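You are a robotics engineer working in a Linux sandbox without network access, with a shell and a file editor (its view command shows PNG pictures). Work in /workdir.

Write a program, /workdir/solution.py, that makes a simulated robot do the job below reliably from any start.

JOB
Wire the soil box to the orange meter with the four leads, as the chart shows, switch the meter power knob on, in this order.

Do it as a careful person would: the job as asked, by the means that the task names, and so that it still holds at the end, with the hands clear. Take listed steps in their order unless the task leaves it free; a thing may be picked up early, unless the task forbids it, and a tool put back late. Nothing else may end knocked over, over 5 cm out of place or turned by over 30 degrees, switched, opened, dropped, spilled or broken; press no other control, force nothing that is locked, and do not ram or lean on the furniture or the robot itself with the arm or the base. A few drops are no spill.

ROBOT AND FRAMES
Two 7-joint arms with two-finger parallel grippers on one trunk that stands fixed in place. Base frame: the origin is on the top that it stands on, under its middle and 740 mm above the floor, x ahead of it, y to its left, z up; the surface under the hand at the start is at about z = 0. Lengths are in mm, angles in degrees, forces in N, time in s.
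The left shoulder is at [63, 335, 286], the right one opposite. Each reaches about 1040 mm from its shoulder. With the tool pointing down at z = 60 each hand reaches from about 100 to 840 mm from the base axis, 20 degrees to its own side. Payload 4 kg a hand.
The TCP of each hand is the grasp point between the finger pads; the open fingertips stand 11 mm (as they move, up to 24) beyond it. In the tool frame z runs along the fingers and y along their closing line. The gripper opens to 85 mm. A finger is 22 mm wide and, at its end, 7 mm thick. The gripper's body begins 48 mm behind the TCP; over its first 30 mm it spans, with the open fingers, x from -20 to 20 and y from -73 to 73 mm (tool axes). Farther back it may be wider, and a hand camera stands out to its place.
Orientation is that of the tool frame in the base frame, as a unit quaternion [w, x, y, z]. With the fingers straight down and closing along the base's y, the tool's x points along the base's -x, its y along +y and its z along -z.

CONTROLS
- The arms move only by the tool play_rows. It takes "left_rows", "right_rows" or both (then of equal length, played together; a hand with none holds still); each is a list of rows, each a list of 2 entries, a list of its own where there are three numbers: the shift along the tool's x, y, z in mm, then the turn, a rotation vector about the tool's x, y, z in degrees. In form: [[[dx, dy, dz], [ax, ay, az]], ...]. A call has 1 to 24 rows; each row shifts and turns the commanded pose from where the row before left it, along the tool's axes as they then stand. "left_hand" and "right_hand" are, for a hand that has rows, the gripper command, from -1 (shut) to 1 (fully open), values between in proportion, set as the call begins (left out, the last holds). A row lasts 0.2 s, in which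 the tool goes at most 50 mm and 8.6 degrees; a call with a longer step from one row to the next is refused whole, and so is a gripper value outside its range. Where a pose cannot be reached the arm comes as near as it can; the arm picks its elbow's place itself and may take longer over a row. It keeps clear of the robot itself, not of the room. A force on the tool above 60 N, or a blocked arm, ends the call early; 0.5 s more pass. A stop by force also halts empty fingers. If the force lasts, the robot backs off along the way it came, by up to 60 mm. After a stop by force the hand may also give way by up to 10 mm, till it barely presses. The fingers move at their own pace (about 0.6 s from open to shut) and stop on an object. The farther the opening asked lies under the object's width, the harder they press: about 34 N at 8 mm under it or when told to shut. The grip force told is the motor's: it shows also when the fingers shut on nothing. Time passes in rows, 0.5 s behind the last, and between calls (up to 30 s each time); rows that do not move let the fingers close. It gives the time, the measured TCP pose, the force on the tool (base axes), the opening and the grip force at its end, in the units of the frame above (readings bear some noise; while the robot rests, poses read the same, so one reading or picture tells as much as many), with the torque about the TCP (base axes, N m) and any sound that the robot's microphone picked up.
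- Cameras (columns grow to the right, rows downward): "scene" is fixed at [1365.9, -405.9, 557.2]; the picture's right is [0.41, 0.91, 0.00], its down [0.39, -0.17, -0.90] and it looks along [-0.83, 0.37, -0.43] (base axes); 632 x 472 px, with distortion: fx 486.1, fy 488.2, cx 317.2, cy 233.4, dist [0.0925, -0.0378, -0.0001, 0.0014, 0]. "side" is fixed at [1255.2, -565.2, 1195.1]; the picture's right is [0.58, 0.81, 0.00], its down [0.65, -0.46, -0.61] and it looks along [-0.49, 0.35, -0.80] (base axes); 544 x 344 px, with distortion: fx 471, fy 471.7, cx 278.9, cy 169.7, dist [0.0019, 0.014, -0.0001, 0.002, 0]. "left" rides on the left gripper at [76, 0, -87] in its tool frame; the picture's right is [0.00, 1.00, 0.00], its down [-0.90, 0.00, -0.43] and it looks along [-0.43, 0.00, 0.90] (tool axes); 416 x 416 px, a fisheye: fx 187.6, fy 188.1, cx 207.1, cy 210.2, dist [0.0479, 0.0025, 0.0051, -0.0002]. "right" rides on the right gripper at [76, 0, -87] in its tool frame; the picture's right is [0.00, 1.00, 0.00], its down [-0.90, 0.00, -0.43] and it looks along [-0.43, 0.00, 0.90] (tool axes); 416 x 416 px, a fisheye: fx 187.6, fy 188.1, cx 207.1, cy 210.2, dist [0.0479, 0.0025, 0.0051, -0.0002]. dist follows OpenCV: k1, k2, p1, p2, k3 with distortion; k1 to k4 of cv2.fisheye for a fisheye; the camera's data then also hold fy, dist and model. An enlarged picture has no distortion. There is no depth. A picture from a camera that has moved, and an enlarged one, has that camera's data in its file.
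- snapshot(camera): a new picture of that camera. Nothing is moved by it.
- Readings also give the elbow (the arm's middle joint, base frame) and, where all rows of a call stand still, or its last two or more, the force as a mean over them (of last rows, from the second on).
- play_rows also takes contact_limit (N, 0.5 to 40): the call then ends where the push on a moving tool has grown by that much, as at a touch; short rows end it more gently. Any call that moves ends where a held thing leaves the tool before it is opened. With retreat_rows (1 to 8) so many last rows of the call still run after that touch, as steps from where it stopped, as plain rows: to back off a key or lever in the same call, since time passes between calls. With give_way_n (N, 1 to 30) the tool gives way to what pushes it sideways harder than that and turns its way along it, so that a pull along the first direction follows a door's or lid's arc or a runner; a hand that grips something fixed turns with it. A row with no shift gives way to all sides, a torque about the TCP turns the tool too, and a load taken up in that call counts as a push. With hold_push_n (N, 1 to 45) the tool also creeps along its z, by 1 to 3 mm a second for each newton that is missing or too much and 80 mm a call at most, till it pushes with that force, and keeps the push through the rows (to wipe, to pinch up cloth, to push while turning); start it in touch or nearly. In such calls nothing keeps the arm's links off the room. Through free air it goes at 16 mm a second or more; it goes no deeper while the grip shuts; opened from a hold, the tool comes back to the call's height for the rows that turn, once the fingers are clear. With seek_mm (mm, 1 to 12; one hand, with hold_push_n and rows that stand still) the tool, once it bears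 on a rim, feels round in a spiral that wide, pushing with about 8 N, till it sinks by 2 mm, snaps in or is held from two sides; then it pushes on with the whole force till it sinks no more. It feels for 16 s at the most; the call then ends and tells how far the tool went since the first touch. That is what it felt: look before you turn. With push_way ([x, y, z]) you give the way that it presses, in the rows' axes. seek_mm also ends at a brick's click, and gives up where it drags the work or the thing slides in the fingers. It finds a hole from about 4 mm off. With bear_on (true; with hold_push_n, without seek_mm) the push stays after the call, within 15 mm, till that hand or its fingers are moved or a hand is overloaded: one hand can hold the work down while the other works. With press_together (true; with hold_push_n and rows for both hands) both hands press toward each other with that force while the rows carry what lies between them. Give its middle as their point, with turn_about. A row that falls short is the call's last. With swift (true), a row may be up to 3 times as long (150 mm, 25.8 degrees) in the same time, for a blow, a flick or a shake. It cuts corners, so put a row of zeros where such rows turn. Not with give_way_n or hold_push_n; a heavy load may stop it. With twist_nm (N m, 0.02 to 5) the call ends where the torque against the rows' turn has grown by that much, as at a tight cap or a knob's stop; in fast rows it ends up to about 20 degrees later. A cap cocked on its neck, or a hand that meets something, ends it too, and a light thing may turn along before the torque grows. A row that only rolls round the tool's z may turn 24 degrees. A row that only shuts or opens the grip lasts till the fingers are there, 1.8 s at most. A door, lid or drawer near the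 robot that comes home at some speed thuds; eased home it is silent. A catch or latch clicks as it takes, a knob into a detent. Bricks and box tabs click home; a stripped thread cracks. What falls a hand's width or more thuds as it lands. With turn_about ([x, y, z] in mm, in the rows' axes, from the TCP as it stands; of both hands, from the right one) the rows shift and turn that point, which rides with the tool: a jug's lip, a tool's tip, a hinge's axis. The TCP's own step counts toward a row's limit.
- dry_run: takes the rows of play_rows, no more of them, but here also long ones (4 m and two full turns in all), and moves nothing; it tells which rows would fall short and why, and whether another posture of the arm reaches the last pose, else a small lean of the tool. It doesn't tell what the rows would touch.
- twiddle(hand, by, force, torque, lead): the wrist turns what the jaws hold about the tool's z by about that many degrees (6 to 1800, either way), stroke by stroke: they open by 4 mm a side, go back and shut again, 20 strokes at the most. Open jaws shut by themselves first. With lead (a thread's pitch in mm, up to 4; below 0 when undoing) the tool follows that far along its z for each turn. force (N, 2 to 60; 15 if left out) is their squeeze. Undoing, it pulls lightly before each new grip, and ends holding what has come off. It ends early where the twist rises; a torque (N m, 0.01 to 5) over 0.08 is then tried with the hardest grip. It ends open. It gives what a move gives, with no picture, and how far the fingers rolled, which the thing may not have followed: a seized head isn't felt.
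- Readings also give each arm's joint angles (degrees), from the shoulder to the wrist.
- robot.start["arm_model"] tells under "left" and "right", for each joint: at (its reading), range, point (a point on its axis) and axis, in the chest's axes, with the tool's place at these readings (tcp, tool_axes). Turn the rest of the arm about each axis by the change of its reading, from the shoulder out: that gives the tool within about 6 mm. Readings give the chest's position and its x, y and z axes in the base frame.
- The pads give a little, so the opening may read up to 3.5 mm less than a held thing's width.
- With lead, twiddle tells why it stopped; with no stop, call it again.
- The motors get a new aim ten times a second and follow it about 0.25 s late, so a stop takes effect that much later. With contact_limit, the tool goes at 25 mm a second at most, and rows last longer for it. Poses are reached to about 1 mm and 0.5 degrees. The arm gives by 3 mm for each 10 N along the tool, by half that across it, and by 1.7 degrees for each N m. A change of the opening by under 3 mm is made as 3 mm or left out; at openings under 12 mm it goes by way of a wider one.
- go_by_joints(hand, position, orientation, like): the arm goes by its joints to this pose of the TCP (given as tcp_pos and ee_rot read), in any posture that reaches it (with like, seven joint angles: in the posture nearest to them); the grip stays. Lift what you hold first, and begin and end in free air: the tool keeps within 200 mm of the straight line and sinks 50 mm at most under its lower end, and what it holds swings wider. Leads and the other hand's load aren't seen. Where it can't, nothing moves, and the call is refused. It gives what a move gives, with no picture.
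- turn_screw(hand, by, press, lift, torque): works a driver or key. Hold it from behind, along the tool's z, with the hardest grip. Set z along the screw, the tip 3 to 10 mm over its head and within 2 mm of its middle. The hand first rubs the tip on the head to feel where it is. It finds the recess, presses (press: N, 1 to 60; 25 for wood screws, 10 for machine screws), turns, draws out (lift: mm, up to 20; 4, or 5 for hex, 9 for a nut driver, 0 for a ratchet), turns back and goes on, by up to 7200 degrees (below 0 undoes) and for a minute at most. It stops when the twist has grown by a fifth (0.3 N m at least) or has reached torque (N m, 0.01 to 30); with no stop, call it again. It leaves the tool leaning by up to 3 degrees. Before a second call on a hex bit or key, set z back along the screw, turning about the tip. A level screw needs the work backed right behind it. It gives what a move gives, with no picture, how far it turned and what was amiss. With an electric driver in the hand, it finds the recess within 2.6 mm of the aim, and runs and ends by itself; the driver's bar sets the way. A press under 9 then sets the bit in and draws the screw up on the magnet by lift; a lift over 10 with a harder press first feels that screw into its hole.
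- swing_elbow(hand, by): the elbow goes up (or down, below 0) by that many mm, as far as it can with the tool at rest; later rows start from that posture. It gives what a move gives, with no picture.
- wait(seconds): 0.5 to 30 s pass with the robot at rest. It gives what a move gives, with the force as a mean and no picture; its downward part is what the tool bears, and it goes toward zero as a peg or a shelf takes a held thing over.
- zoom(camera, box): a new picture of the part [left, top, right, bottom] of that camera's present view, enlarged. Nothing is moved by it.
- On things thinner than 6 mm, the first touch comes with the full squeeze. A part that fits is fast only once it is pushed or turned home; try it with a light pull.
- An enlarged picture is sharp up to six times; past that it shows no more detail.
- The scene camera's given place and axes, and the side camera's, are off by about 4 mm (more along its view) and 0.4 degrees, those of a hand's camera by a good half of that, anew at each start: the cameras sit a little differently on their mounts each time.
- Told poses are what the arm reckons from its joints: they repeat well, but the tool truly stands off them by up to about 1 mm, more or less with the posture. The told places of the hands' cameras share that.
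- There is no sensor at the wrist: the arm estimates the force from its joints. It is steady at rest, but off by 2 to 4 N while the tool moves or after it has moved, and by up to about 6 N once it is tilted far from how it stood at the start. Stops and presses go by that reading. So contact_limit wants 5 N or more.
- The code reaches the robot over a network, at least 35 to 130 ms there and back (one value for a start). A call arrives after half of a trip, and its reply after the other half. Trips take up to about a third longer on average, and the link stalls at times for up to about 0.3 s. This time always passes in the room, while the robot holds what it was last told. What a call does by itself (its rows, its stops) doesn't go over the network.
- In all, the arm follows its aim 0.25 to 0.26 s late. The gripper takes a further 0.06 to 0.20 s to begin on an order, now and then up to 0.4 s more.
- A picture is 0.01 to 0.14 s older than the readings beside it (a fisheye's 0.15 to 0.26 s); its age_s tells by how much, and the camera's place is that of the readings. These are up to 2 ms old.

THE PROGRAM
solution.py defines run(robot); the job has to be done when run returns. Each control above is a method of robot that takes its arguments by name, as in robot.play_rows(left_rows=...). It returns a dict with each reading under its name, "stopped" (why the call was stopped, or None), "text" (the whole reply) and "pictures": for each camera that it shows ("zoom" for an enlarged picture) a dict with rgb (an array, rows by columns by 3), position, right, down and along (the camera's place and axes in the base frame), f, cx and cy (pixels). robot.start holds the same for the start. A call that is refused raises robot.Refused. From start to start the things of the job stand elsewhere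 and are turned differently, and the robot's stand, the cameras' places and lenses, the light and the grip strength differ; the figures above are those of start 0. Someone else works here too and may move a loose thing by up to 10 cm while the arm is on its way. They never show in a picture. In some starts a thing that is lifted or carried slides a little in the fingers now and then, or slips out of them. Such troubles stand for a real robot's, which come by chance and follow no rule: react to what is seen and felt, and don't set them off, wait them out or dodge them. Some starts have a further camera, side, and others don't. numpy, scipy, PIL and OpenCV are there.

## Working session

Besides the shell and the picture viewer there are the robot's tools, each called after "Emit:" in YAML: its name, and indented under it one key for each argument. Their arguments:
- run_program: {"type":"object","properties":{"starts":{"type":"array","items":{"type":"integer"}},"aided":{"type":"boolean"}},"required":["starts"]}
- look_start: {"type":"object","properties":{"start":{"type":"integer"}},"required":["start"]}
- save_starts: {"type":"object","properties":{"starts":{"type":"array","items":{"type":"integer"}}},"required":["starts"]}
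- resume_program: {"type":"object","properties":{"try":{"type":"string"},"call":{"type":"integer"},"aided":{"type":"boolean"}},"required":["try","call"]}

Start 0 reads:
clock: 0.0
left_tcp_pos: [368.1, 77.0, 378.8]
left_ee_rot: [0.0, 0.0, 1.0, 0.0]
left_ft_force: [0.0, 0.0, 0.0]
left_wrist_torque: [0.0, 0.0, 0.0]
left_width: 85.2
left_gripper_force: 0.1
left_joint angles: [27.8, 12.4, -14.8, 79.7, 3.1, 88.4, 137.6]
left_elbow: [140.9, 293.9, 697.0]
right_tcp_pos: [339.0, -163.3, 394.4]
right_ee_rot: [-0.001, 0.0, 1.0, -0.001]
right_ft_force: [0.0, 0.0, 0.0]
right_wrist_torque: [0.0, 0.0, 0.0]
right_width: 85.2
right_gripper_force: 0.0
right_joint angles: [19.7, 1.9, -11.4, 88.6, 0.4, 89.7, 148.9]
right_elbow: [74.1, -331.3, 705.9]
chest position: [-0.1, 0.1, 285.9]
chest axes: [[1.0, 0.0, 0.0], [0.0, 1.0, 0.0], [0.0, 0.0, 1.0]]
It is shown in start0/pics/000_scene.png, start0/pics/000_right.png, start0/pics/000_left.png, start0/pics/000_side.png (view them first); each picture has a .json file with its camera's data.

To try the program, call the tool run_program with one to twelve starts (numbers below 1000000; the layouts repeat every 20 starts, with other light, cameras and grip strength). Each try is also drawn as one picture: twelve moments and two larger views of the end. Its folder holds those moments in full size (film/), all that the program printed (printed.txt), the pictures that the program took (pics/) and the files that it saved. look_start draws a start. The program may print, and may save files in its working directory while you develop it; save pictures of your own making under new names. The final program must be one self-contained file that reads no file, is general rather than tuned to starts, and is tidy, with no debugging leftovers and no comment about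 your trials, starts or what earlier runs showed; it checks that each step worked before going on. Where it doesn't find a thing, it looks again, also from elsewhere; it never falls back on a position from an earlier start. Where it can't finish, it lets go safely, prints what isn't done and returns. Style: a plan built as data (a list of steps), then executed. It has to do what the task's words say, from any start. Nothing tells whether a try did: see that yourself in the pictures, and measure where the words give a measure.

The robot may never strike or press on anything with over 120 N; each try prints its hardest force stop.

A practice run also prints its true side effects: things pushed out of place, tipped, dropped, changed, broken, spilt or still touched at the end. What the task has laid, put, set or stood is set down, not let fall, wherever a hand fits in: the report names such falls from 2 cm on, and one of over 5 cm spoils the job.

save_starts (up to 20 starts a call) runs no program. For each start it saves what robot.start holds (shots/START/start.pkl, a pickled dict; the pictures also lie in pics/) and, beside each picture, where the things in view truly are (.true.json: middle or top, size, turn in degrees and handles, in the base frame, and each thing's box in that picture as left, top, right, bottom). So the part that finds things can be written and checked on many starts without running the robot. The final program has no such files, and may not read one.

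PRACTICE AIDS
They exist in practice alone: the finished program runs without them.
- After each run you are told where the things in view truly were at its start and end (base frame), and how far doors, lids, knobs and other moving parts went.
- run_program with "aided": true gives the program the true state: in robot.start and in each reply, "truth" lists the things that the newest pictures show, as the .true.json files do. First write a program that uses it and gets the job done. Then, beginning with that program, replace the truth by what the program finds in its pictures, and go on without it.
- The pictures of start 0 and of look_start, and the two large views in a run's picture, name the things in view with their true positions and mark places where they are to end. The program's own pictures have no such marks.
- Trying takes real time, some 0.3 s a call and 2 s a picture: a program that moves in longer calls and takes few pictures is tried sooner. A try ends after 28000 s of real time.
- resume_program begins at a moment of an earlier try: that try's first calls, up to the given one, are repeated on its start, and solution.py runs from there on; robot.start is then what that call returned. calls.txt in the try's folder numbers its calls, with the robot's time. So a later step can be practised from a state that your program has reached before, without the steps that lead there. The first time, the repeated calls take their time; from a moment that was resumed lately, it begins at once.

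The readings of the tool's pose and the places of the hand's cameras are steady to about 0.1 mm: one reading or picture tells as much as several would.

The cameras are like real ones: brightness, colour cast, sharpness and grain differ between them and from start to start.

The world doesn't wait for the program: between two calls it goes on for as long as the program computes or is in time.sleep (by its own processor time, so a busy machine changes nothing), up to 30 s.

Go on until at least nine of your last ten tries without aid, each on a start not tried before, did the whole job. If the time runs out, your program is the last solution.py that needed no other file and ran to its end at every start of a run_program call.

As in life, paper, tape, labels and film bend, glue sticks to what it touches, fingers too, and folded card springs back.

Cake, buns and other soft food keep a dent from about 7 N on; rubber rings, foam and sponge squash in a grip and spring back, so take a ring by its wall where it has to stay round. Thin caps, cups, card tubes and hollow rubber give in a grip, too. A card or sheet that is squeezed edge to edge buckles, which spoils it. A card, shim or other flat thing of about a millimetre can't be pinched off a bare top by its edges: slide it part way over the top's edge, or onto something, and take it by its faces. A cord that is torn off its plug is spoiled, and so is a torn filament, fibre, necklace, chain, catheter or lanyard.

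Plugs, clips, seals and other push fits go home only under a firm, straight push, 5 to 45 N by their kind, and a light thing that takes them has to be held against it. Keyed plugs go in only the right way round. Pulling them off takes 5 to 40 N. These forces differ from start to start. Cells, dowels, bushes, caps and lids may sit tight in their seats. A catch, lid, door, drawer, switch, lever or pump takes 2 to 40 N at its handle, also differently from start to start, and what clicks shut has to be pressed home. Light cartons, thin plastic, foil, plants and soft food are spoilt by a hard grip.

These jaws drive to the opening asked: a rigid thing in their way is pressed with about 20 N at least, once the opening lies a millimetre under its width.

```bash
cd /workdir; ls -laR . | head -50; cat start0/pics/*.json; nproc; free -g; python3 -V
```

```text
.:
total 16
drwxr-xr-x  4 agent agent 4096 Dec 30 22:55 .
drwxr-xr-x 22 root  root  4096 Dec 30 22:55 ..
drwxr-xr-x  2 agent agent 4096 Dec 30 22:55 pics
drwxr-xr-x  3 agent agent 4096 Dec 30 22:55 start0

./pics:
total 8
drwxr-xr-x 2 agent agent 4096 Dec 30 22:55 .
drwxr-xr-x 4 agent agent 4096 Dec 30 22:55 ..

./start0:
total 12
drwxr-xr-x 3 agent agent 4096 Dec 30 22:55 .
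drwxr-xr-x 4 agent agent 4096 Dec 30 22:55 ..
drwxr-xr-x 2 agent agent 4096 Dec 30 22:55 pics

./start0/pics:
total 1220
drwxr-xr-x 2 agent agent   4096 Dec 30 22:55 .
drwxr-xr-x 3 agent agent   4096 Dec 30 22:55 ..
-rw-r--r-- 1 agent agent    266 Jan  1  1970 000_left.json
-rw-r--r-- 1 agent agent 233005 Jan  1  1970 000_left.png
-rw-r--r-- 1 agent agent    271 Jan  1  1970 000_right.json
-rw-r--r-- 1 agent agent 262884 Jan  1  1970 000_right.png
-rw-r--r-- 1 agent agent    275 Jan  1  1970 000_scene.json
-rw-r--r-- 1 agent agent 431944 Jan  1  1970 000_scene.png
-rw-r--r-- 1 agent agent    271 Jan  1  1970 000_side.json
-rw-r--r-- 1 agent agent 288701 Jan  1  1970 000_side.png
{"position": [292.6, 77.1, 466.3], "right": [0.0004, 1.0, -0.0], "down": [0.9027, -0.0003, 0.4302], "along": [0.4302, -0.0001, -0.9027], "f": 187.6, "cx": 207.1, "cy": 210.2, "fy": 188.1, "dist": [0.0479, 0.0025, 0.0051, -0.0002], "model": "fisheye", "age_s": 0.158}{"position": [262.8, -163.4, 480.9], "right": [0.0014, 1.0, -0.0019], "down": [0.9031, -0.0005, 0.4295], "along": [0.4295, -0.0024, -0.9031], "f": 187.6, "cx": 207.1, "cy": 210.2, "fy": 188.1, "dist": [0.0479, 0.0025, 0.0051, -0.0002], "model": "fisheye", "age_s": 0.204}{"position": [1365.9, -405.9, 557.2], "right": [0.4073, 0.9133, 0.0], "down": [0.3888, -0.1734, -0.9049], "along": [-0.8264, 0.3685, -0.4257], "f": 486.1, "cx": 317.2, "cy": 233.4, "fy": 488.2, "dist": [0.0925, -0.0378, -0.0001, 0.0014, 0], "model": "radial", "age_s": 0.084}{"position": [1255.2, -565.2, 1195.1], "right": [0.5818, 0.8133, 0.0], "down": [0.6469, -0.4628, -0.6061], "along": [-0.4929, 0.3526, -0.7954], "f": 471.0, "cx": 278.9, "cy": 169.7, "fy": 471.7, "dist": [0.0019, 0.014, -0.0001, 0.002, 0], "model": "radial", "age_s": 0.1}2
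               total        used        free      shared  buff/cache   available
Mem:               3           0           3           0           0           3
Swap:              0           0           0
Python 3.13.15
```

View /workdir/start0/pics/000_scene.png

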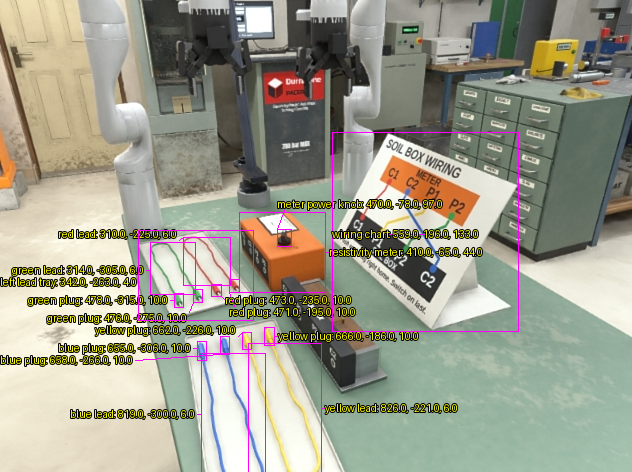

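View /workdir/start0/pics/000_right.png

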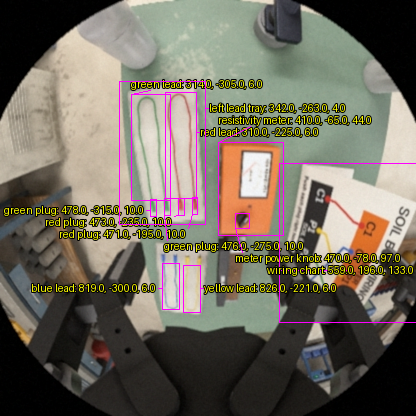

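View /workdir/start0/pics/000_left.png

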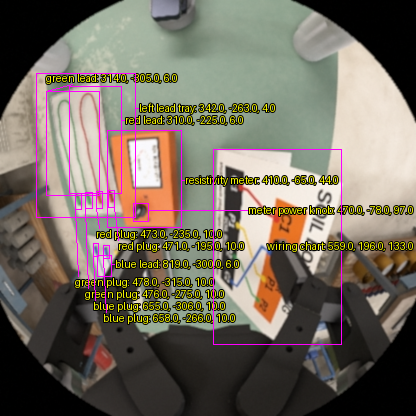

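View /workdir/start0/pics/000_side.png

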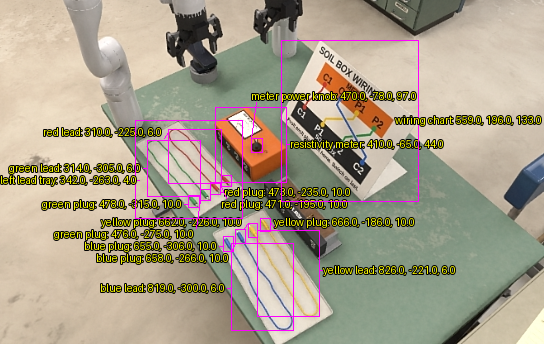

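Emit:
save_starts:
  starts: [0,1,2,3,4,5,6,7,8,9,10,11,12,13,14,15,16,17,18,19]

```text
shots/0: start.pkl, pics/000_scene.true.json, pics/000_right.true.json, pics/000_left.true.json, pics/000_side.true.json
shots/1: start.pkl, pics/000_scene.true.json, pics/000_right.true.json, pics/000_left.true.json, pics/000_side.true.json
shots/2: start.pkl, pics/000_scene.true.json, pics/000_right.true.json, pics/000_left.true.json, pics/000_side.true.json
shots/3: start.pkl, pics/000_scene.true.json, pics/000_right.true.json, pics/000_left.true.json, pics/000_side.true.json
shots/4: start.pkl, pics/000_scene.true.json, pics/000_right.true.json, pics/000_left.true.json, pics/000_side.true.json
shots/5: start.pkl, pics/000_scene.true.json, pics/000_right.true.json, pics/000_left.true.json, pics/000_side.true.json
shots/6: start.pkl, pics/000_scene.true.json, pics/000_right.true.json, pics/000_left.true.json, pics/000_side.true.json
shots/7: start.pkl, pics/000_scene.true.json, pics/000_right.true.json, pics/000_left.true.json, pics/000_side.true.json
shots/8: start.pkl, pics/000_scene.true.json, pics/000_right.true.json, pics/000_left.true.json, pics/000_side.true.json
shots/9: start.pkl, pics/000_scene.true.json, pics/000_right.true.json, pics/000_left.true.json, pics/000_side.true.json
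shots/10: start.pkl, pics/000_scene.true.json, pics/000_right.true.json, pics/000_left.true.json, pics/000_side.true.json
shots/11: start.pkl, pics/000_scene.true.json, pics/000_right.true.json, pics/000_left.true.json, pics/000_side.true.json
shots/12: start.pkl, pics/000_scene.true.json, pics/000_right.true.json, pics/000_left.true.json, pics/000_side.true.json
shots/13: start.pkl, pics/000_scene.true.json, pics/000_right.true.json, pics/000_left.true.json, pics/000_side.true.json
shots/14: start.pkl, pics/000_scene.true.json, pics/000_right.true.json, pics/000_left.true.json, pics/000_side.true.json
shots/15: start.pkl, pics/000_scene.true.json, pics/000_right.true.json, pics/000_left.true.json, pics/000_side.true.json
shots/16: start.pkl, pics/000_scene.true.json, pics/000_right.true.json, pics/000_left.true.json, pics/000_side.true.json
shots/17: start.pkl, pics/000_scene.true.json, pics/000_right.true.json, pics/000_left.true.json, pics/000_side.true.json
shots/18: start.pkl, pics/000_scene.true.json, pics/000_right.true.json, pics/000_left.true.json, pics/000_side.true.json
shots/19: start.pkl, pics/000_scene.true.json, pics/000_right.true.json, pics/000_left.true.json, pics/000_side.true.json
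```

```bash
cd /workdir; ls shots/0 shots/0/pics; cat shots/0/pics/000_scene.true.json; echo; python3 -c "
import pickle
d=pickle.load(open('shots/0/start.pkl','rb'))
for k,v in d.items():
    if k=='pictures':
        for c,p in v.items(): print(c,{a:(b if a!='rgb' else b.shape) for a,b in p.items()})
    else: print(k,v)
"; pip list 2>/dev/null
```

```text
shots/0:
pics
start.pkl

shots/0/pics:
000_left.json
000_left.png
000_left.true.json
000_right.json
000_right.png
000_right.true.json
000_scene.json
000_scene.png
000_scene.true.json
000_side.json
000_side.png
000_side.true.json
{"time_s": 0.0, "things": [{"name": "red lead", "centre": [310.0, -225.0, 6.0], "corners": [[186.0, -218.0, 6.0], [190.0, -245.0, 6.0], [449.0, -236.0, 10.0], [447.0, -197.0, 10.0]], "top_z": 10.0, "box": [183, 237, 230, 285]}, {"name": "red plug", "centre": [473.0, -235.0, 10.0], "size": [12.0, 12.0, 52.0], "yaw": -86.0, "tilt": 90, "foot_top_z": [3.0, 16.0], "box": [211, 284, 221, 296]}, {"name": "red plug", "centre": [471.0, -195.0, 10.0], "size": [12.0, 12.0, 52.0], "yaw": -87.0, "tilt": 90, "foot_top_z": [4.0, 16.0], "box": [229, 279, 239, 292]}, {"name": "yellow lead", "centre": [826.0, -221.0, 6.0], "corners": [[686.0, -229.0, 10.0], [950.0, -250.0, 6.0], [954.0, -220.0, 6.0], [690.0, -189.0, 10.0]], "top_z": 10.0, "box": [248, 343, 321, 473]}, {"name": "yellow plug", "centre": [662.0, -226.0, 10.0], "size": [12.0, 12.0, 52.0], "yaw": 85.0, "tilt": 90, "foot_top_z": [3.0, 16.0], "box": [242, 332, 251, 349]}, {"name": "yellow plug", "centre": [666.0, -186.0, 10.0], "size": [12.0, 12.0, 52.0], "yaw": 85.0, "tilt": 90, "foot_top_z": [3.0, 16.0], "box": [264, 327, 274, 345]}, {"name": "green lead", "centre": [314.0, -305.0, 6.0], "corners": [[189.0, -297.0, 6.0], [188.0, -325.0, 6.0], [454.0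, -316.0, 10.0], [452.0, -276.0, 10.0]], "top_z": 10.0, "box": [150, 242, 195, 294]}, {"name": "green plug", "centre": [478.0, -315.0, 10.0], "size": [12.0, 12.0, 52.0], "yaw": -86.0, "tilt": 90, "foot_top_z": [3.0, 16.0], "box": [174, 293, 183, 307]}, {"name": "green plug", "centre": [476.0, -275.0, 10.0], "size": [12.0, 12.0, 52.0], "yaw": -87.0, "tilt": 90, "foot_top_z": [4.0, 16.0], "box": [193, 289, 202, 302]}, {"name": "blue lead", "centre": [819.0, -300.0, 6.0], "corners": [[679.0, -308.0, 10.0], [935.0, -328.0, 6.0], [941.0, -292.0, 6.0], [682.0, -268.0, 10.0]], "top_z": 10.0, "box": [201, 353, 265, 474]}, {"name": "blue plug", "centre": [655.0, -306.0, 10.0], "size": [12.0, 12.0, 52.0], "yaw": 85.0, "tilt": 90, "foot_top_z": [3.0, 16.0], "box": [197, 341, 206, 360]}, {"name": "blue plug", "centre": [658.0, -266.0, 10.0], "size": [12.0, 12.0, 52.0], "yaw": 85.0, "tilt": 90, "foot_top_z": [4.0, 16.0], "box": [220, 336, 229, 354]}, {"name": "meter power knob", "centre": [470.0, -78.0, 97.0], "handles": [[470.0, -78.0, 105.0]], "moves": "turns", "axis": [0.0, 0.0, -1.0], "pivot": [470.0, -78.0, 85.0], "now": 0.0, "shut_open": [0.0, 120.0], "box": [277, 229, 291, 246]}, {"name": "resistivity meter", "centre": [410.0, -65.0, 44.0], "size": [220.0, 130.0, 87.0], "yaw": 0.0, "tilt": 0, "foot_top_z": [0.0, 87.0], "box": [239, 212, 325, 292]}, {"name": "wiring chart", "centre": [559.0, 196.0, 133.0], "size": [420.0, 193.0, 265.0], "yaw": 0.0, "tilt": 0, "foot_top_z": [0.0, 265.0], "box": [332, 132, 518, 331]}, {"name": "left lead tray", "centre": [342.0, -263.0, 4.0], "size": [370.0, 170.0, 8.0], "yaw": 3.0, "tilt": 0, "foot_top_z": [0.0, 8.0], "box": [138, 230, 253, 320]}]}
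stopped None
text clock: 0.0
left_tcp_pos: [368.1, 77.0, 378.8]
left_ee_rot: [0.0, 0.0, 1.0, 0.0]
left_ft_force: [0.0, 0.0, 0.0]
left_wrist_torque: [0.0, 0.0, 0.0]
left_width: 85.2
left_gripper_force: 0.1
left_joint angles: [27.8, 12.4, -14.8, 79.7, 3.1, 88.4, 137.6]
left_elbow: [140.9, 293.9, 697.0]
right_tcp_pos: [339.0, -163.3, 394.4]
right_ee_rot: [-0.001, 0.0, 1.0, -0.001]
right_ft_force: [0.0, 0.0, 0.0]
right_wrist_torque: [0.0, 0.0, 0.0]
right_width: 85.2
right_gripper_force: 0.0
right_joint angles: [19.7, 1.9, -11.4, 88.6, 0.4, 89.7, 148.9]
right_elbow: [74.1, -331.3, 705.9]
chest position: [-0.1, 0.1, 285.9]
chest axes: [[1.0, 0.0, 0.0], [0.0, 1.0, 0.0], [0.0, 0.0, 1.0]]
clock 0.0
left_tcp_pos [368.1, 77.0, 378.8]
left_ee_rot [0.0, 0.0, 1.0, 0.0]
left_ft_force [0.0, 0.0, 0.0]
left_wrist_torque [0.0, 0.0, 0.0]
left_width 85.2
left_gripper_force 0.1
left_joint angles [27.8, 12.4, -14.8, 79.7, 3.1, 88.4, 137.6]
left_elbow [140.9, 293.9, 697.0]
right_tcp_pos [339.0, -163.3, 394.4]
right_ee_rot [-0.001, 0.0, 1.0, -0.001]
right_ft_force [0.0, 0.0, 0.0]
right_wrist_torque [0.0, 0.0, 0.0]
right_width 85.2
right_gripper_force 0.0
right_joint angles [19.7, 1.9, -11.4, 88.6, 0.4, 89.7, 148.9]
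right_elbow [74.1, -331.3, 705.9]
chest position [-0.1, 0.1, 285.9]
chest axes [[1.0, 0.0, 0.0], [0.0, 1.0, 0.0], [0.0, 0.0, 1.0]]
scene {'position': array([1365.9, -405.9,  557.2]), 'right': array([0.4073, 0.9133, 0.    ]), 'down': array([ 0.3888, -0.1734, -0.9049]), 'along': array([-0.8264,  0.3685, -0.4257]), 'f': 486.1, 'cx': 317.2, 'cy': 233.4, 'fy': 488.2, 'dist': array([ 0.0925, -0.0378, -0.0001,  0.0014,  0.    ]), 'model': 'radial', 'age_s': 0.084, 'rgb': (472, 632, 3)}
right {'position': array([ 262.8, -163.4,  480.9]), 'right': array([ 0.0014,  1.    , -0.0019]), 'down': array([ 9.031e-01, -5.000e-04,  4.295e-01]), 'along': array([ 0.4295, -0.0024, -0.9031]), 'f': 187.6, 'cx': 207.1, 'cy': 210.2, 'fy': 188.1, 'dist': array([ 0.0479,  0.0025,  0.0051, -0.0002]), 'model': 'fisheye', 'age_s': 0.204, 'rgb': (416, 416, 3)}
left {'position': array([292.6,  77.1, 466.3]), 'right': array([ 4.e-04,  1.e+00, -0.e+00]), 'down': array([ 9.027e-01, -3.000e-04,  4.302e-01]), 'along': array([ 4.302e-01, -1.000e-04, -9.027e-01]), 'f': 187.6, 'cx': 207.1, 'cy': 210.2, 'fy': 188.1, 'dist': array([ 0.0479,  0.0025,  0.0051, -0.0002]), 'model': 'fisheye', 'age_s': 0.158, 'rgb': (416, 416, 3)}
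side {'position': array([1255.2, -565.2, 1195.1]), 'right': array([0.5818, 0.8133, 0.    ]), 'down': array([ 0.6469, -0.4628, -0.6061]), 'along': array([-0.4929,  0.3526, -0.7954]), 'f': 471.0, 'cx': 278.9, 'cy': 169.7, 'fy': 471.7, 'dist': array([ 0.0019,  0.014 , -0.0001,  0.002 ,  0.    ]), 'model': 'radial', 'age_s': 0.1, 'rgb': (344, 544, 3)}
arm_model {'left': {'at': [27.79, 12.36, -14.84, 79.72, 3.14, 88.37, 137.56], 'range': [[-175.0, 175.0], [-126.0, 126.0], [-175.0, 175.0], [2.0, 145.0], [-175.0, 175.0], [-117.0, 117.0], [-175.0, 175.0]], 'point': [[60.0, 330.0, -128.3], [62.5, 334.8, 0.0], [105.3, 319.4, 205.5], [140.9, 293.7, 411.4], [290.5, 148.5, 405.6], [368.6, 77.0, 402.5], [368.3, 76.9, 235.0]], 'axis': [[0.0, 0.0, -1.0], [0.4662, 0.8847, 0.0], [0.1894, -0.0998, 0.9768], [0.672, 0.7385, -0.0548], [0.7382, -0.6739, -0.0294], [0.6742, 0.7385, -0.0002], [-0.0008, 0.0005, -1.0]], 'slides': [False, False, False, False, False, False, False], 'tcp': [368.2, 77.0, 93.0], 'tool_axes': [[-1.0, -0.0008, 0.0008], [-0.0008, 1.0, 0.0005], [-0.0008, 0.0005, -1.0]]}, 'right': {'at': [19.73, 1.89, -11.37, 88.57, 0.39, 89.69, 148.86], 'range': [[-175.0, 175.0], [-126.0, 126.0], [-175.0, 175.0], [2.0, 145.0], [-175.0, 175.0], [-117.0, 117.0], [-175.0, 175.0]], 'point': [[60.0, -330.0, -128.3], [61.8, -335.1, 0.0], [70.5, -338.7, 210.3], [73.7, -330.9, 420.6], [248.9, -217.8, 419.1], [339.5, -162.9, 418.3], [339.2, -163.0, 250.9]], 'axis': [[0.0, 0.0, 1.0], [-0.3377, 0.9413, 0.0], [-0.031, -0.0111, -0.9995], [-0.5165, 0.8563, 0.0065], [-0.8563, -0.5165, 0.0074], [-0.5165, 0.8563, -0.0003], [0.0015, 0.0013, 1.0]], 'slides': [False, False, False, False, False, False, False], 'tcp': [339.0, -163.2, 108.8], 'tool_axes': [[-1.0, 0.0007, 0.0015], [0.0007, 1.0, -0.0013], [-0.0015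, -0.0013, -1.0]]}}
```

```bash
cd /workdir; cat > mont.py <<'E'
import pickle,cv2,numpy as np,sys
def mont(ims,cols):
    h=max(i.shape[0] for i in ims); w=max(i.shape[1] for i in ims)
    rows=(len(ims)+cols-1)//cols
    M=np.zeros((rows*h,cols*w,3),np.uint8)
    for k,i in enumerate(ims):
        M[k//cols*h:k//cols*h+i.shape[0],k%cols*w:k%cols*w+i.shape[1]]=i
    return M
if __name__=='__main__':
  for g in range(0,20,6):
    ims=[]
    for s in range(g,min(g+6,20)):
        d=pickle.load(open(f'shots/{s}/start.pkl','rb'))
        i=d['pictures']['scene']['rgb'][...,::-1].copy()
        cv2.putText(i,str(s),(5,25),0,1,(0,0,255),2)
        ims.append(i)
    cv2.imwrite(f'pics/m{g}.png',mont(ims,3))
E
python3 mont.py; python3 -c "
import pickle,json,glob,numpy as np
for s in range(20):
    d=pickle.load(open(f'shots/{s}/start.pkl','rb'))
    print(s,{c:(p['rgb'].shape[:2],p['f'],p.get('model')) for c,p in d['pictures'].items()}, d['pictures']['scene']['position'], d['left_tcp_pos'],d['right_tcp_pos'],d['chest position'])
    T={}
    for f in glob.glob(f'shots/{s}/pics/*.true.json'):
        for t in json.load(open(f))['things']:
            T[(t['name'],tuple(t['centre']))]=t
    for k,t in sorted(T.items()):
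        if 'lead' in k[0] and 'tray' not in k[0]: continue
        if 'plug' in k[0] and not 'red' in k[0]: continue
        print('    ',k,t.get('size'),t.get('yaw'),t.get('shut_open'))
"
```

```text
0 {'scene': ((472, 632), 486.1, 'radial'), 'right': ((416, 416), 187.6, 'fisheye'), 'left': ((416, 416), 187.6, 'fisheye'), 'side': ((344, 544), 471.0, 'radial')} [1365.9 -405.9  557.2] [368.1, 77.0, 378.8] [339.0, -163.3, 394.4] [-0.1, 0.1, 285.9]
     ('left lead tray', (342.0, -263.0, 4.0)) [370.0, 170.0, 8.0] 3.0 None
     ('meter power knob', (470.0, -78.0, 97.0)) None None [0.0, 120.0]
     ('red plug', (471.0, -195.0, 10.0)) [12.0, 12.0, 52.0] -87.0 None
     ('red plug', (473.0, -235.0, 10.0)) [12.0, 12.0, 52.0] -86.0 None
     ('resistivity meter', (410.0, -65.0, 44.0)) [220.0, 130.0, 87.0] 0.0 None
     ('wiring chart', (559.0, 196.0, 133.0)) [420.0, 193.0, 265.0] 0.0 None
1 {'scene': ((472, 632), 507.9, 'radial'), 'right': ((416, 416), 187.6, 'fisheye'), 'left': ((416, 416), 187.6, 'fisheye'), 'side': ((344, 544), 471.0, 'radial')} [1251.3 -641.8  520.9] [351.9, 132.9, 398.6] [402.1, -223.1, 395.2] [0.1, -0.0, 285.8]
     ('left lead tray', (332.0, -240.0, 4.0)) [370.0, 170.0, 8.0] 1.0 None
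     ('meter power knob', (470.0, -78.0, 97.0)) None None [0.0, 120.0]
     ('red plug', (464.0, -177.0, 10.0)) [12.0, 12.0, 52.0] -89.0 None
     ('red plug', (465.0, -217.0, 10.0)) [12.0, 12.0, 52.0] -89.0 None
     ('resistivity meter', (410.0, -65.0, 44.0)) [220.0, 130.0, 87.0] 0.0 None
     ('wiring chart', (560.0, 200.0, 133.0)) [420.0, 193.0, 265.0] 0.0 None
2 {'scene': ((472, 632), 625.0, 'radial'), 'right': ((416, 416), 187.6, 'fisheye'), 'left': ((416, 416), 187.6, 'fisheye'), 'side': ((344, 544), 471.0, 'radial')} [1491.4 -840.7  699.3] [367.5, 81.3, 362.9] [409.9, -208.7, 387.8] [0.1, 0.1, 285.9]
     ('left lead tray', (343.0, -248.0, 4.0)) [370.0, 170.0, 8.0] 4.0 None
     ('meter power knob', (470.0, -78.0, 97.0)) None None [0.0, 120.0]
     ('red plug', (472.0, -179.0, 10.0)) [12.0, 12.0, 52.0] -86.0 None
     ('red plug', (474.0, -218.0, 10.0)) [12.0, 12.0, 52.0] -86.0 None
     ('resistivity meter', (410.0, -65.0, 44.0)) [220.0, 130.0, 87.0] 0.0 None
     ('wiring chart', (575.0, 198.0, 133.0)) [420.0, 193.0, 265.0] 1.0 None
3 {'scene': ((472, 632), 515.9, 'radial'), 'right': ((416, 416), 187.6, 'fisheye'), 'left': ((416, 416), 187.6, 'fisheye'), 'side': ((344, 544), 453.4, 'radial')} [1190.6 -733.1  455.1] [442.2, 126.0, 336.4] [322.5, -193.3, 429.5] [0.0, -0.1, 285.9]
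     ('left lead tray', (337.0, -237.0, 4.0)) [370.0, 170.0, 8.0] 1.0 None
     ('meter power knob', (470.0, -78.0, 97.0)) None None [0.0, 120.0]
     ('red plug', (469.0, -214.0, 10.0)) [12.0, 12.0, 52.0] -89.0 None
     ('red plug', (469.0, -175.0, 10.0)) [12.0, 12.0, 52.0] -89.0 None
     ('resistivity meter', (410.0, -65.0, 44.0)) [220.0, 130.0, 87.0] 0.0 None
     ('wiring chart', (549.0, 208.0, 133.0)) [420.0, 193.0, 265.0] -1.0 None
4 {'scene': ((472, 632), 555.4, 'radial'), 'right': ((416, 416), 187.6, 'fisheye'), 'left': ((416, 416), 187.6, 'fisheye'), 'side': ((344, 544), 471.0, 'radial')} [ -91.4 -728.9  410.7] [348.1, 142.3, 417.3] [320.8, -196.9, 429.6] [-0.0, 0.0, 286.0]
     ('left lead tray', (344.0, -255.0, 4.0)) [370.0, 170.0, 8.0] 1.0 None
     ('meter power knob', (470.0, -78.0, 97.0)) None None [0.0, 120.0]
     ('red plug', (476.0, -232.0, 10.0)) [12.0, 12.0, 52.0] -89.0 None
     ('red plug', (476.0, -192.0, 10.0)) [12.0, 12.0, 52.0] -89.0 None
     ('resistivity meter', (410.0, -65.0, 44.0)) [220.0, 130.0, 87.0] 0.0 None
     ('wiring chart', (571.0, 204.0, 133.0)) [420.0, 193.0, 265.0] 3.0 None
5 {'scene': ((472, 632), 501.2, 'radial'), 'right': ((416, 416), 187.6, 'fisheye'), 'left': ((416, 416), 187.6, 'fisheye'), 'side': ((344, 544), 471.0, 'radial')} [1339.8 -541.2  476.7] [441.6, 127.8, 336.1] [320.6, -196.7, 393.3] [0.1, 0.0, 285.7]
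     ('left lead tray', (341.0, -258.0, 4.0)) [370.0, 170.0, 8.0] 5.0 None
     ('meter power knob', (470.0, -78.0, 97.0)) None None [0.0, 120.0]
     ('red plug', (469.0, -187.0, 10.0)) [12.0, 12.0, 52.0] -85.0 None
     ('red plug', (472.0, -226.0, 10.0)) [12.0, 12.0, 52.0] -85.0 None
     ('resistivity meter', (410.0, -65.0, 44.0)) [220.0, 130.0, 87.0] 0.0 None
     ('wiring chart', (552.0, 197.0, 133.0)) [420.0, 193.0, 265.0] 1.0 None
6 {'scene': ((472, 632), 544.2, 'radial'), 'right': ((416, 416), 187.6, 'fisheye'), 'left': ((416, 416), 187.6, 'fisheye'), 'side': ((344, 544), 331.3, 'radial')} [1307.6 -641.7  386.7] [427.1, 170.3, 367.7] [387.7, -248.0, 383.3] [-0.1, -0.0, 285.9]
     ('left lead tray', (339.0, -248.0, 4.0)) [370.0, 170.0, 8.0] -2.0 None
     ('meter power knob', (470.0, -78.0, 97.0)) None None [0.0, 120.0]
     ('red plug', (473.0, -232.0, 10.0)) [12.0, 12.0, 52.0] -92.0 None
     ('red plug', (474.0, -192.0, 10.0)) [12.0, 12.0, 52.0] -92.0 None
     ('resistivity meter', (410.0, -65.0, 44.0)) [220.0, 130.0, 87.0] 0.0 None
     ('wiring chart', (599.0, 206.0, 133.0)) [420.0, 193.0, 265.0] 4.0 None
7 {'scene': ((472, 632), 512.0, 'radial'), 'right': ((416, 416), 187.6, 'fisheye'), 'left': ((416, 416), 187.6, 'fisheye'), 'side': ((344, 544), 471.0, 'radial')} [1311.2 -601.6  417.3] [356.5, 120.0, 435.7] [408.2, -212.0, 381.5] [0.0, -0.1, 285.9]
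     ('left lead tray', (337.0, -248.0, 4.0)) [370.0, 170.0, 8.0] -4.0 None
     ('meter power knob', (466.0, -74.0, 97.0)) None None [0.0, 120.0]
     ('red plug', (471.0, -236.0, 10.0)) [12.0, 12.0, 52.0] -94.0 None
     ('red plug', (474.0, -196.0, 10.0)) [12.0, 12.0, 52.0] -94.0 None
     ('resistivity meter', (406.0, -60.0, 44.0)) [220.0, 130.0, 87.0] -1.0 None
     ('wiring chart', (532.0, 201.0, 133.0)) [420.0, 193.0, 265.0] 0.0 None
8 {'scene': ((472, 632), 492.4, 'radial'), 'right': ((416, 416), 187.6, 'fisheye'), 'left': ((416, 416), 187.6, 'fisheye'), 'side': ((344, 544), 471.0, 'radial')} [1337.8 -482.9  563.4] [351.2, 135.5, 408.2] [323.4, -192.8, 416.6] [-0.1, 0.1, 285.7]
     ('left lead tray', (325.0, -233.0, 4.0)) [370.0, 170.0, 8.0] 1.0 None
     ('meter power knob', (470.0, -78.0, 97.0)) None None [0.0, 120.0]
     ('red plug', (457.0, -171.0, 10.0)) [12.0, 12.0, 52.0] -89.0 None
     ('red plug', (458.0, -211.0, 10.0)) [12.0, 12.0, 52.0] -89.0 None
     ('resistivity meter', (410.0, -65.0, 44.0)) [220.0, 130.0, 87.0] 0.0 None
     ('wiring chart', (581.0, 209.0, 133.0)) [420.0, 193.0, 265.0] 1.0 None
9 {'scene': ((472, 632), 512.4, 'radial'), 'right': ((416, 416), 187.6, 'fisheye'), 'left': ((416, 416), 187.6, 'fisheye'), 'side': ((344, 544), 471.0, 'radial')} [1220.9 -712.8  450.7] [365.1, 91.3, 392.8] [315.6, -204.5, 422.7] [-0.0, -0.0, 285.8]
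     ('left lead tray', (334.0, -254.0, 4.0)) [370.0, 170.0, 8.0] 7.0 None
     ('meter power knob', (470.0, -78.0, 97.0)) None None [0.0, 120.0]
     ('red plug', (459.0, -178.0, 10.0)) [12.0, 12.0, 52.0] -83.0 None
     ('red plug', (463.0, -218.0, 10.0)) [12.0, 12.0, 52.0] -83.0 None
     ('resistivity meter', (410.0, -65.0, 44.0)) [220.0, 130.0, 87.0] 0.0 None
     ('wiring chart', (531.0, 205.0, 133.0)) [420.0, 193.0, 265.0] 0.0 None
10 {'scene': ((472, 632), 513.8, 'radial'), 'right': ((416, 416), 187.6, 'fisheye'), 'left': ((416, 416), 187.6, 'fisheye'), 'side': ((344, 544), 471.0, 'radial')} [1218.4 -723.   409.3] [357.1, 115.9, 387.4] [326.3, -187.9, 395.8] [0.0, -0.0, 285.7]
     ('left lead tray', (322.0, -251.0, 4.0)) [370.0, 170.0, 8.0] -3.0 None
     ('meter power knob', (470.0, -78.0, 97.0)) None None [0.0, 120.0]
     ('red plug', (456.0, -237.0, 10.0)) [12.0, 12.0, 52.0] -93.0 None
     ('red plug', (458.0, -198.0, 10.0)) [12.0, 12.0, 52.0] -93.0 None
     ('resistivity meter', (410.0, -65.0, 44.0)) [220.0, 130.0, 87.0] 0.0 None
     ('wiring chart', (498.0, 206.0, 133.0)) [420.0, 193.0, 265.0] 0.0 None
11 {'scene': ((472, 632), 512.8, 'radial'), 'right': ((416, 416), 187.6, 'fisheye'), 'left': ((416, 416), 187.6, 'fisheye'), 'side': ((344, 544), 471.0, 'radial')} [1327.1 -574.3  439.6] [366.5, 81.9, 357.1] [329.0, -181.9, 453.8] [-0.2, -0.0, 285.8]
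     ('meter power knob', (470.0, -78.0, 97.0)) None None [0.0, 120.0]
     ('red plug', (478.0, -234.0, 10.0)) [12.0, 12.0, 52.0] -90.0 None
     ('red plug', (478.0, -195.0, 10.0)) [12.0, 12.0, 52.0] -90.0 None
     ('resistivity meter', (410.0, -65.0, 44.0)) [220.0, 130.0, 87.0] 0.0 None
     ('wiring chart', (529.0, 205.0, 133.0)) [420.0, 193.0, 265.0] 0.0 None
12 {'scene': ((472, 632), 495.6, 'radial'), 'right': ((416, 416), 187.6, 'fisheye'), 'left': ((416, 416), 187.6, 'fisheye'), 'side': ((344, 544), 471.0, 'radial')} [1321.9 -524.7  558.2] [354.2, 126.4, 425.3] [334.2, -172.3, 452.9] [-0.0, 0.1, 285.7]
     ('meter power knob', (470.0, -78.0, 97.0)) None None [0.0, 120.0]
     ('red plug', (461.0, -232.0, 10.0)) [12.0, 12.0, 52.0] -93.0 None
     ('red plug', (464.0, -192.0, 10.0)) [12.0, 12.0, 52.0] -93.0 None
     ('resistivity meter', (410.0, -65.0, 44.0)) [220.0, 130.0, 87.0] 0.0 None
     ('wiring chart', (561.0, 204.0, 133.0)) [420.0, 193.0, 265.0] 2.0 None
13 {'scene': ((472, 632), 502.6, 'radial'), 'right': ((416, 416), 187.6, 'fisheye'), 'left': ((416, 416), 187.6, 'fisheye'), 'side': ((344, 544), 471.0, 'radial')} [1330.6 -554.4  451.2] [432.9, 155.0, 362.2] [385.5, -250.6, 371.9] [-0.1, 0.1, 285.7]
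     ('left lead tray', (344.0, -241.0, 4.0)) [370.0, 170.0, 8.0] -3.0 None
     ('meter power knob', (470.0, -78.0, 97.0)) None None [0.0, 120.0]
     ('red plug', (478.0, -227.0, 10.0)) [12.0, 12.0, 52.0] -93.0 None
     ('red plug', (480.0, -187.0, 10.0)) [12.0, 12.0, 52.0] -93.0 None
     ('resistivity meter', (410.0, -65.0, 44.0)) [220.0, 130.0, 87.0] 0.0 None
     ('wiring chart', (583.0, 206.0, 133.0)) [420.0, 193.0, 265.0] -1.0 None
14 {'scene': ((472, 632), 506.0, 'radial'), 'right': ((416, 416), 187.6, 'fisheye'), 'left': ((416, 416), 187.6, 'fisheye'), 'side': ((344, 544), 471.0, 'radial')} [1337.9 -544.6  459.9] [352.6, 130.6, 436.7] [311.9, -210.4, 395.9] [-0.1, -0.0, 285.9]
     ('left lead tray', (323.0, -240.0, 4.0)) [370.0, 170.0, 8.0] -2.0 None
     ('meter power knob', (470.0, -78.0, 97.0)) None None [0.0, 120.0]
     ('red plug', (457.0, -225.0, 10.0)) [12.0, 12.0, 52.0] -92.0 None
     ('red plug', (459.0, -185.0, 10.0)) [12.0, 12.0, 52.0] -92.0 None
     ('resistivity meter', (410.0, -65.0, 44.0)) [220.0, 130.0, 87.0] 0.0 None
     ('wiring chart', (563.0, 209.0, 133.0)) [420.0, 193.0, 265.0] 0.0 None
15 {'scene': ((472, 632), 516.8, 'radial'), 'right': ((416, 416), 187.6, 'fisheye'), 'left': ((416, 416), 187.6, 'fisheye'), 'side': ((344, 544), 471.0, 'radial')} [1303.4 -621.6  403.3] [358.8, 113.8, 397.0] [326.1, -187.6, 416.1] [-0.1, -0.1, 285.7]
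     ('left lead tray', (341.0, -262.0, 4.0)) [370.0, 170.0, 8.0] 2.0 None
     ('meter power knob', (470.0, -78.0, 97.0)) None None [0.0, 120.0]
     ('red plug', (472.0, -197.0, 10.0)) [12.0, 12.0, 52.0] -88.0 None
     ('red plug', (473.0, -237.0, 10.0)) [12.0, 12.0, 52.0] -88.0 None
     ('resistivity meter', (410.0, -65.0, 44.0)) [220.0, 130.0, 87.0] 0.0 None
     ('wiring chart', (560.0, 200.0, 133.0)) [420.0, 193.0, 265.0] 0.0 None
16 {'scene': ((472, 632), 487.0, 'radial'), 'right': ((416, 416), 187.6, 'fisheye'), 'left': ((416, 416), 187.6, 'fisheye'), 'side': ((344, 544), 471.0, 'radial')} [1346.5 -429.3  564.4] [366.5, 82.0, 435.7] [460.3, -289.3, 367.9] [-0.0, -0.2, 285.8]
     ('left lead tray', (325.0, -233.0, 4.0)) [370.0, 170.0, 8.0] 0.0 None
     ('meter power knob', (470.0, -78.0, 97.0)) None None [0.0, 120.0]
     ('red plug', (457.0, -171.0, 10.0)) [12.0, 12.0, 52.0] -90.0 None
     ('red plug', (458.0, -211.0, 10.0)) [12.0, 12.0, 52.0] -89.0 None
     ('resistivity meter', (410.0, -65.0, 44.0)) [220.0, 130.0, 87.0] 0.0 None
     ('wiring chart', (571.0, 207.0, 133.0)) [420.0, 193.0, 265.0] -4.0 None
17 {'scene': ((472, 632), 501.3, 'radial'), 'right': ((416, 416), 187.6, 'fisheye'), 'left': ((416, 416), 187.6, 'fisheye'), 'side': ((344, 544), 431.5, 'radial')} [1355.7 -483.1  507.3] [356.1, 120.6, 400.4] [421.3, -183.8, 385.9] [-0.1, 0.1, 285.9]
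     ('left lead tray', (323.0, -257.0, 4.0)) [370.0, 170.0, 8.0] -1.0 None
     ('meter power knob', (470.0, -78.0, 97.0)) None None [0.0, 120.0]
     ('red plug', (456.0, -239.0, 10.0)) [12.0, 12.0, 52.0] -91.0 None
     ('red plug', (457.0, -199.0, 10.0)) [12.0, 12.0, 52.0] -91.0 None
     ('resistivity meter', (410.0, -65.0, 44.0)) [220.0, 130.0, 87.0] 0.0 None
     ('wiring chart', (564.0, 198.0, 133.0)) [420.0, 193.0, 265.0] 0.0 None
18 {'scene': ((472, 632), 487.3, 'radial'), 'right': ((416, 416), 187.6, 'fisheye'), 'left': ((416, 416), 187.6, 'fisheye'), 'side': ((344, 544), 428.4, 'radial')} [1334.1 -463.4  568.1] [363.4, 96.5, 379.8] [330.2, -180.7, 451.9] [-0.1, 0.1, 285.8]
     ('meter power knob', (470.0, -78.0, 97.0)) None None [0.0, 120.0]
     ('red plug', (459.0, -216.0, 10.0)) [12.0, 12.0, 52.0] -90.0 None
     ('red plug', (459.0, -176.0, 10.0)) [12.0, 12.0, 52.0] -90.0 None
     ('resistivity meter', (410.0, -65.0, 44.0)) [220.0, 130.0, 87.0] 0.0 None
     ('wiring chart', (555.0, 200.0, 133.0)) [420.0, 193.0, 265.0] -2.0 None
19 {'scene': ((472, 632), 507.9, 'radial'), 'right': ((416, 416), 187.6, 'fisheye'), 'left': ((416, 416), 187.6, 'fisheye'), 'side': ((344, 544), 422.3, 'radial')} [1389.1 -443.1  494.4] [353.6, 128.8, 427.3] [310.2, -213.0, 401.8] [-0.0, 0.0, 286.0]
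     ('left lead tray', (344.0, -258.0, 4.0)) [370.0, 170.0, 8.0] 1.0 None
     ('meter power knob', (470.0, -78.0, 97.0)) None None [0.0, 120.0]
     ('red plug', (476.0, -196.0, 10.0)) [12.0, 12.0, 52.0] -89.0 None
     ('red plug', (477.0, -236.0, 10.0)) [12.0, 12.0, 52.0] -89.0 None
     ('resistivity meter', (410.0, -65.0, 44.0)) [220.0, 130.0, 87.0] 0.0 None
     ('wiring chart', (501.0, 209.0, 133.0)) [420.0, 193.0, 265.0] 3.0 None
```

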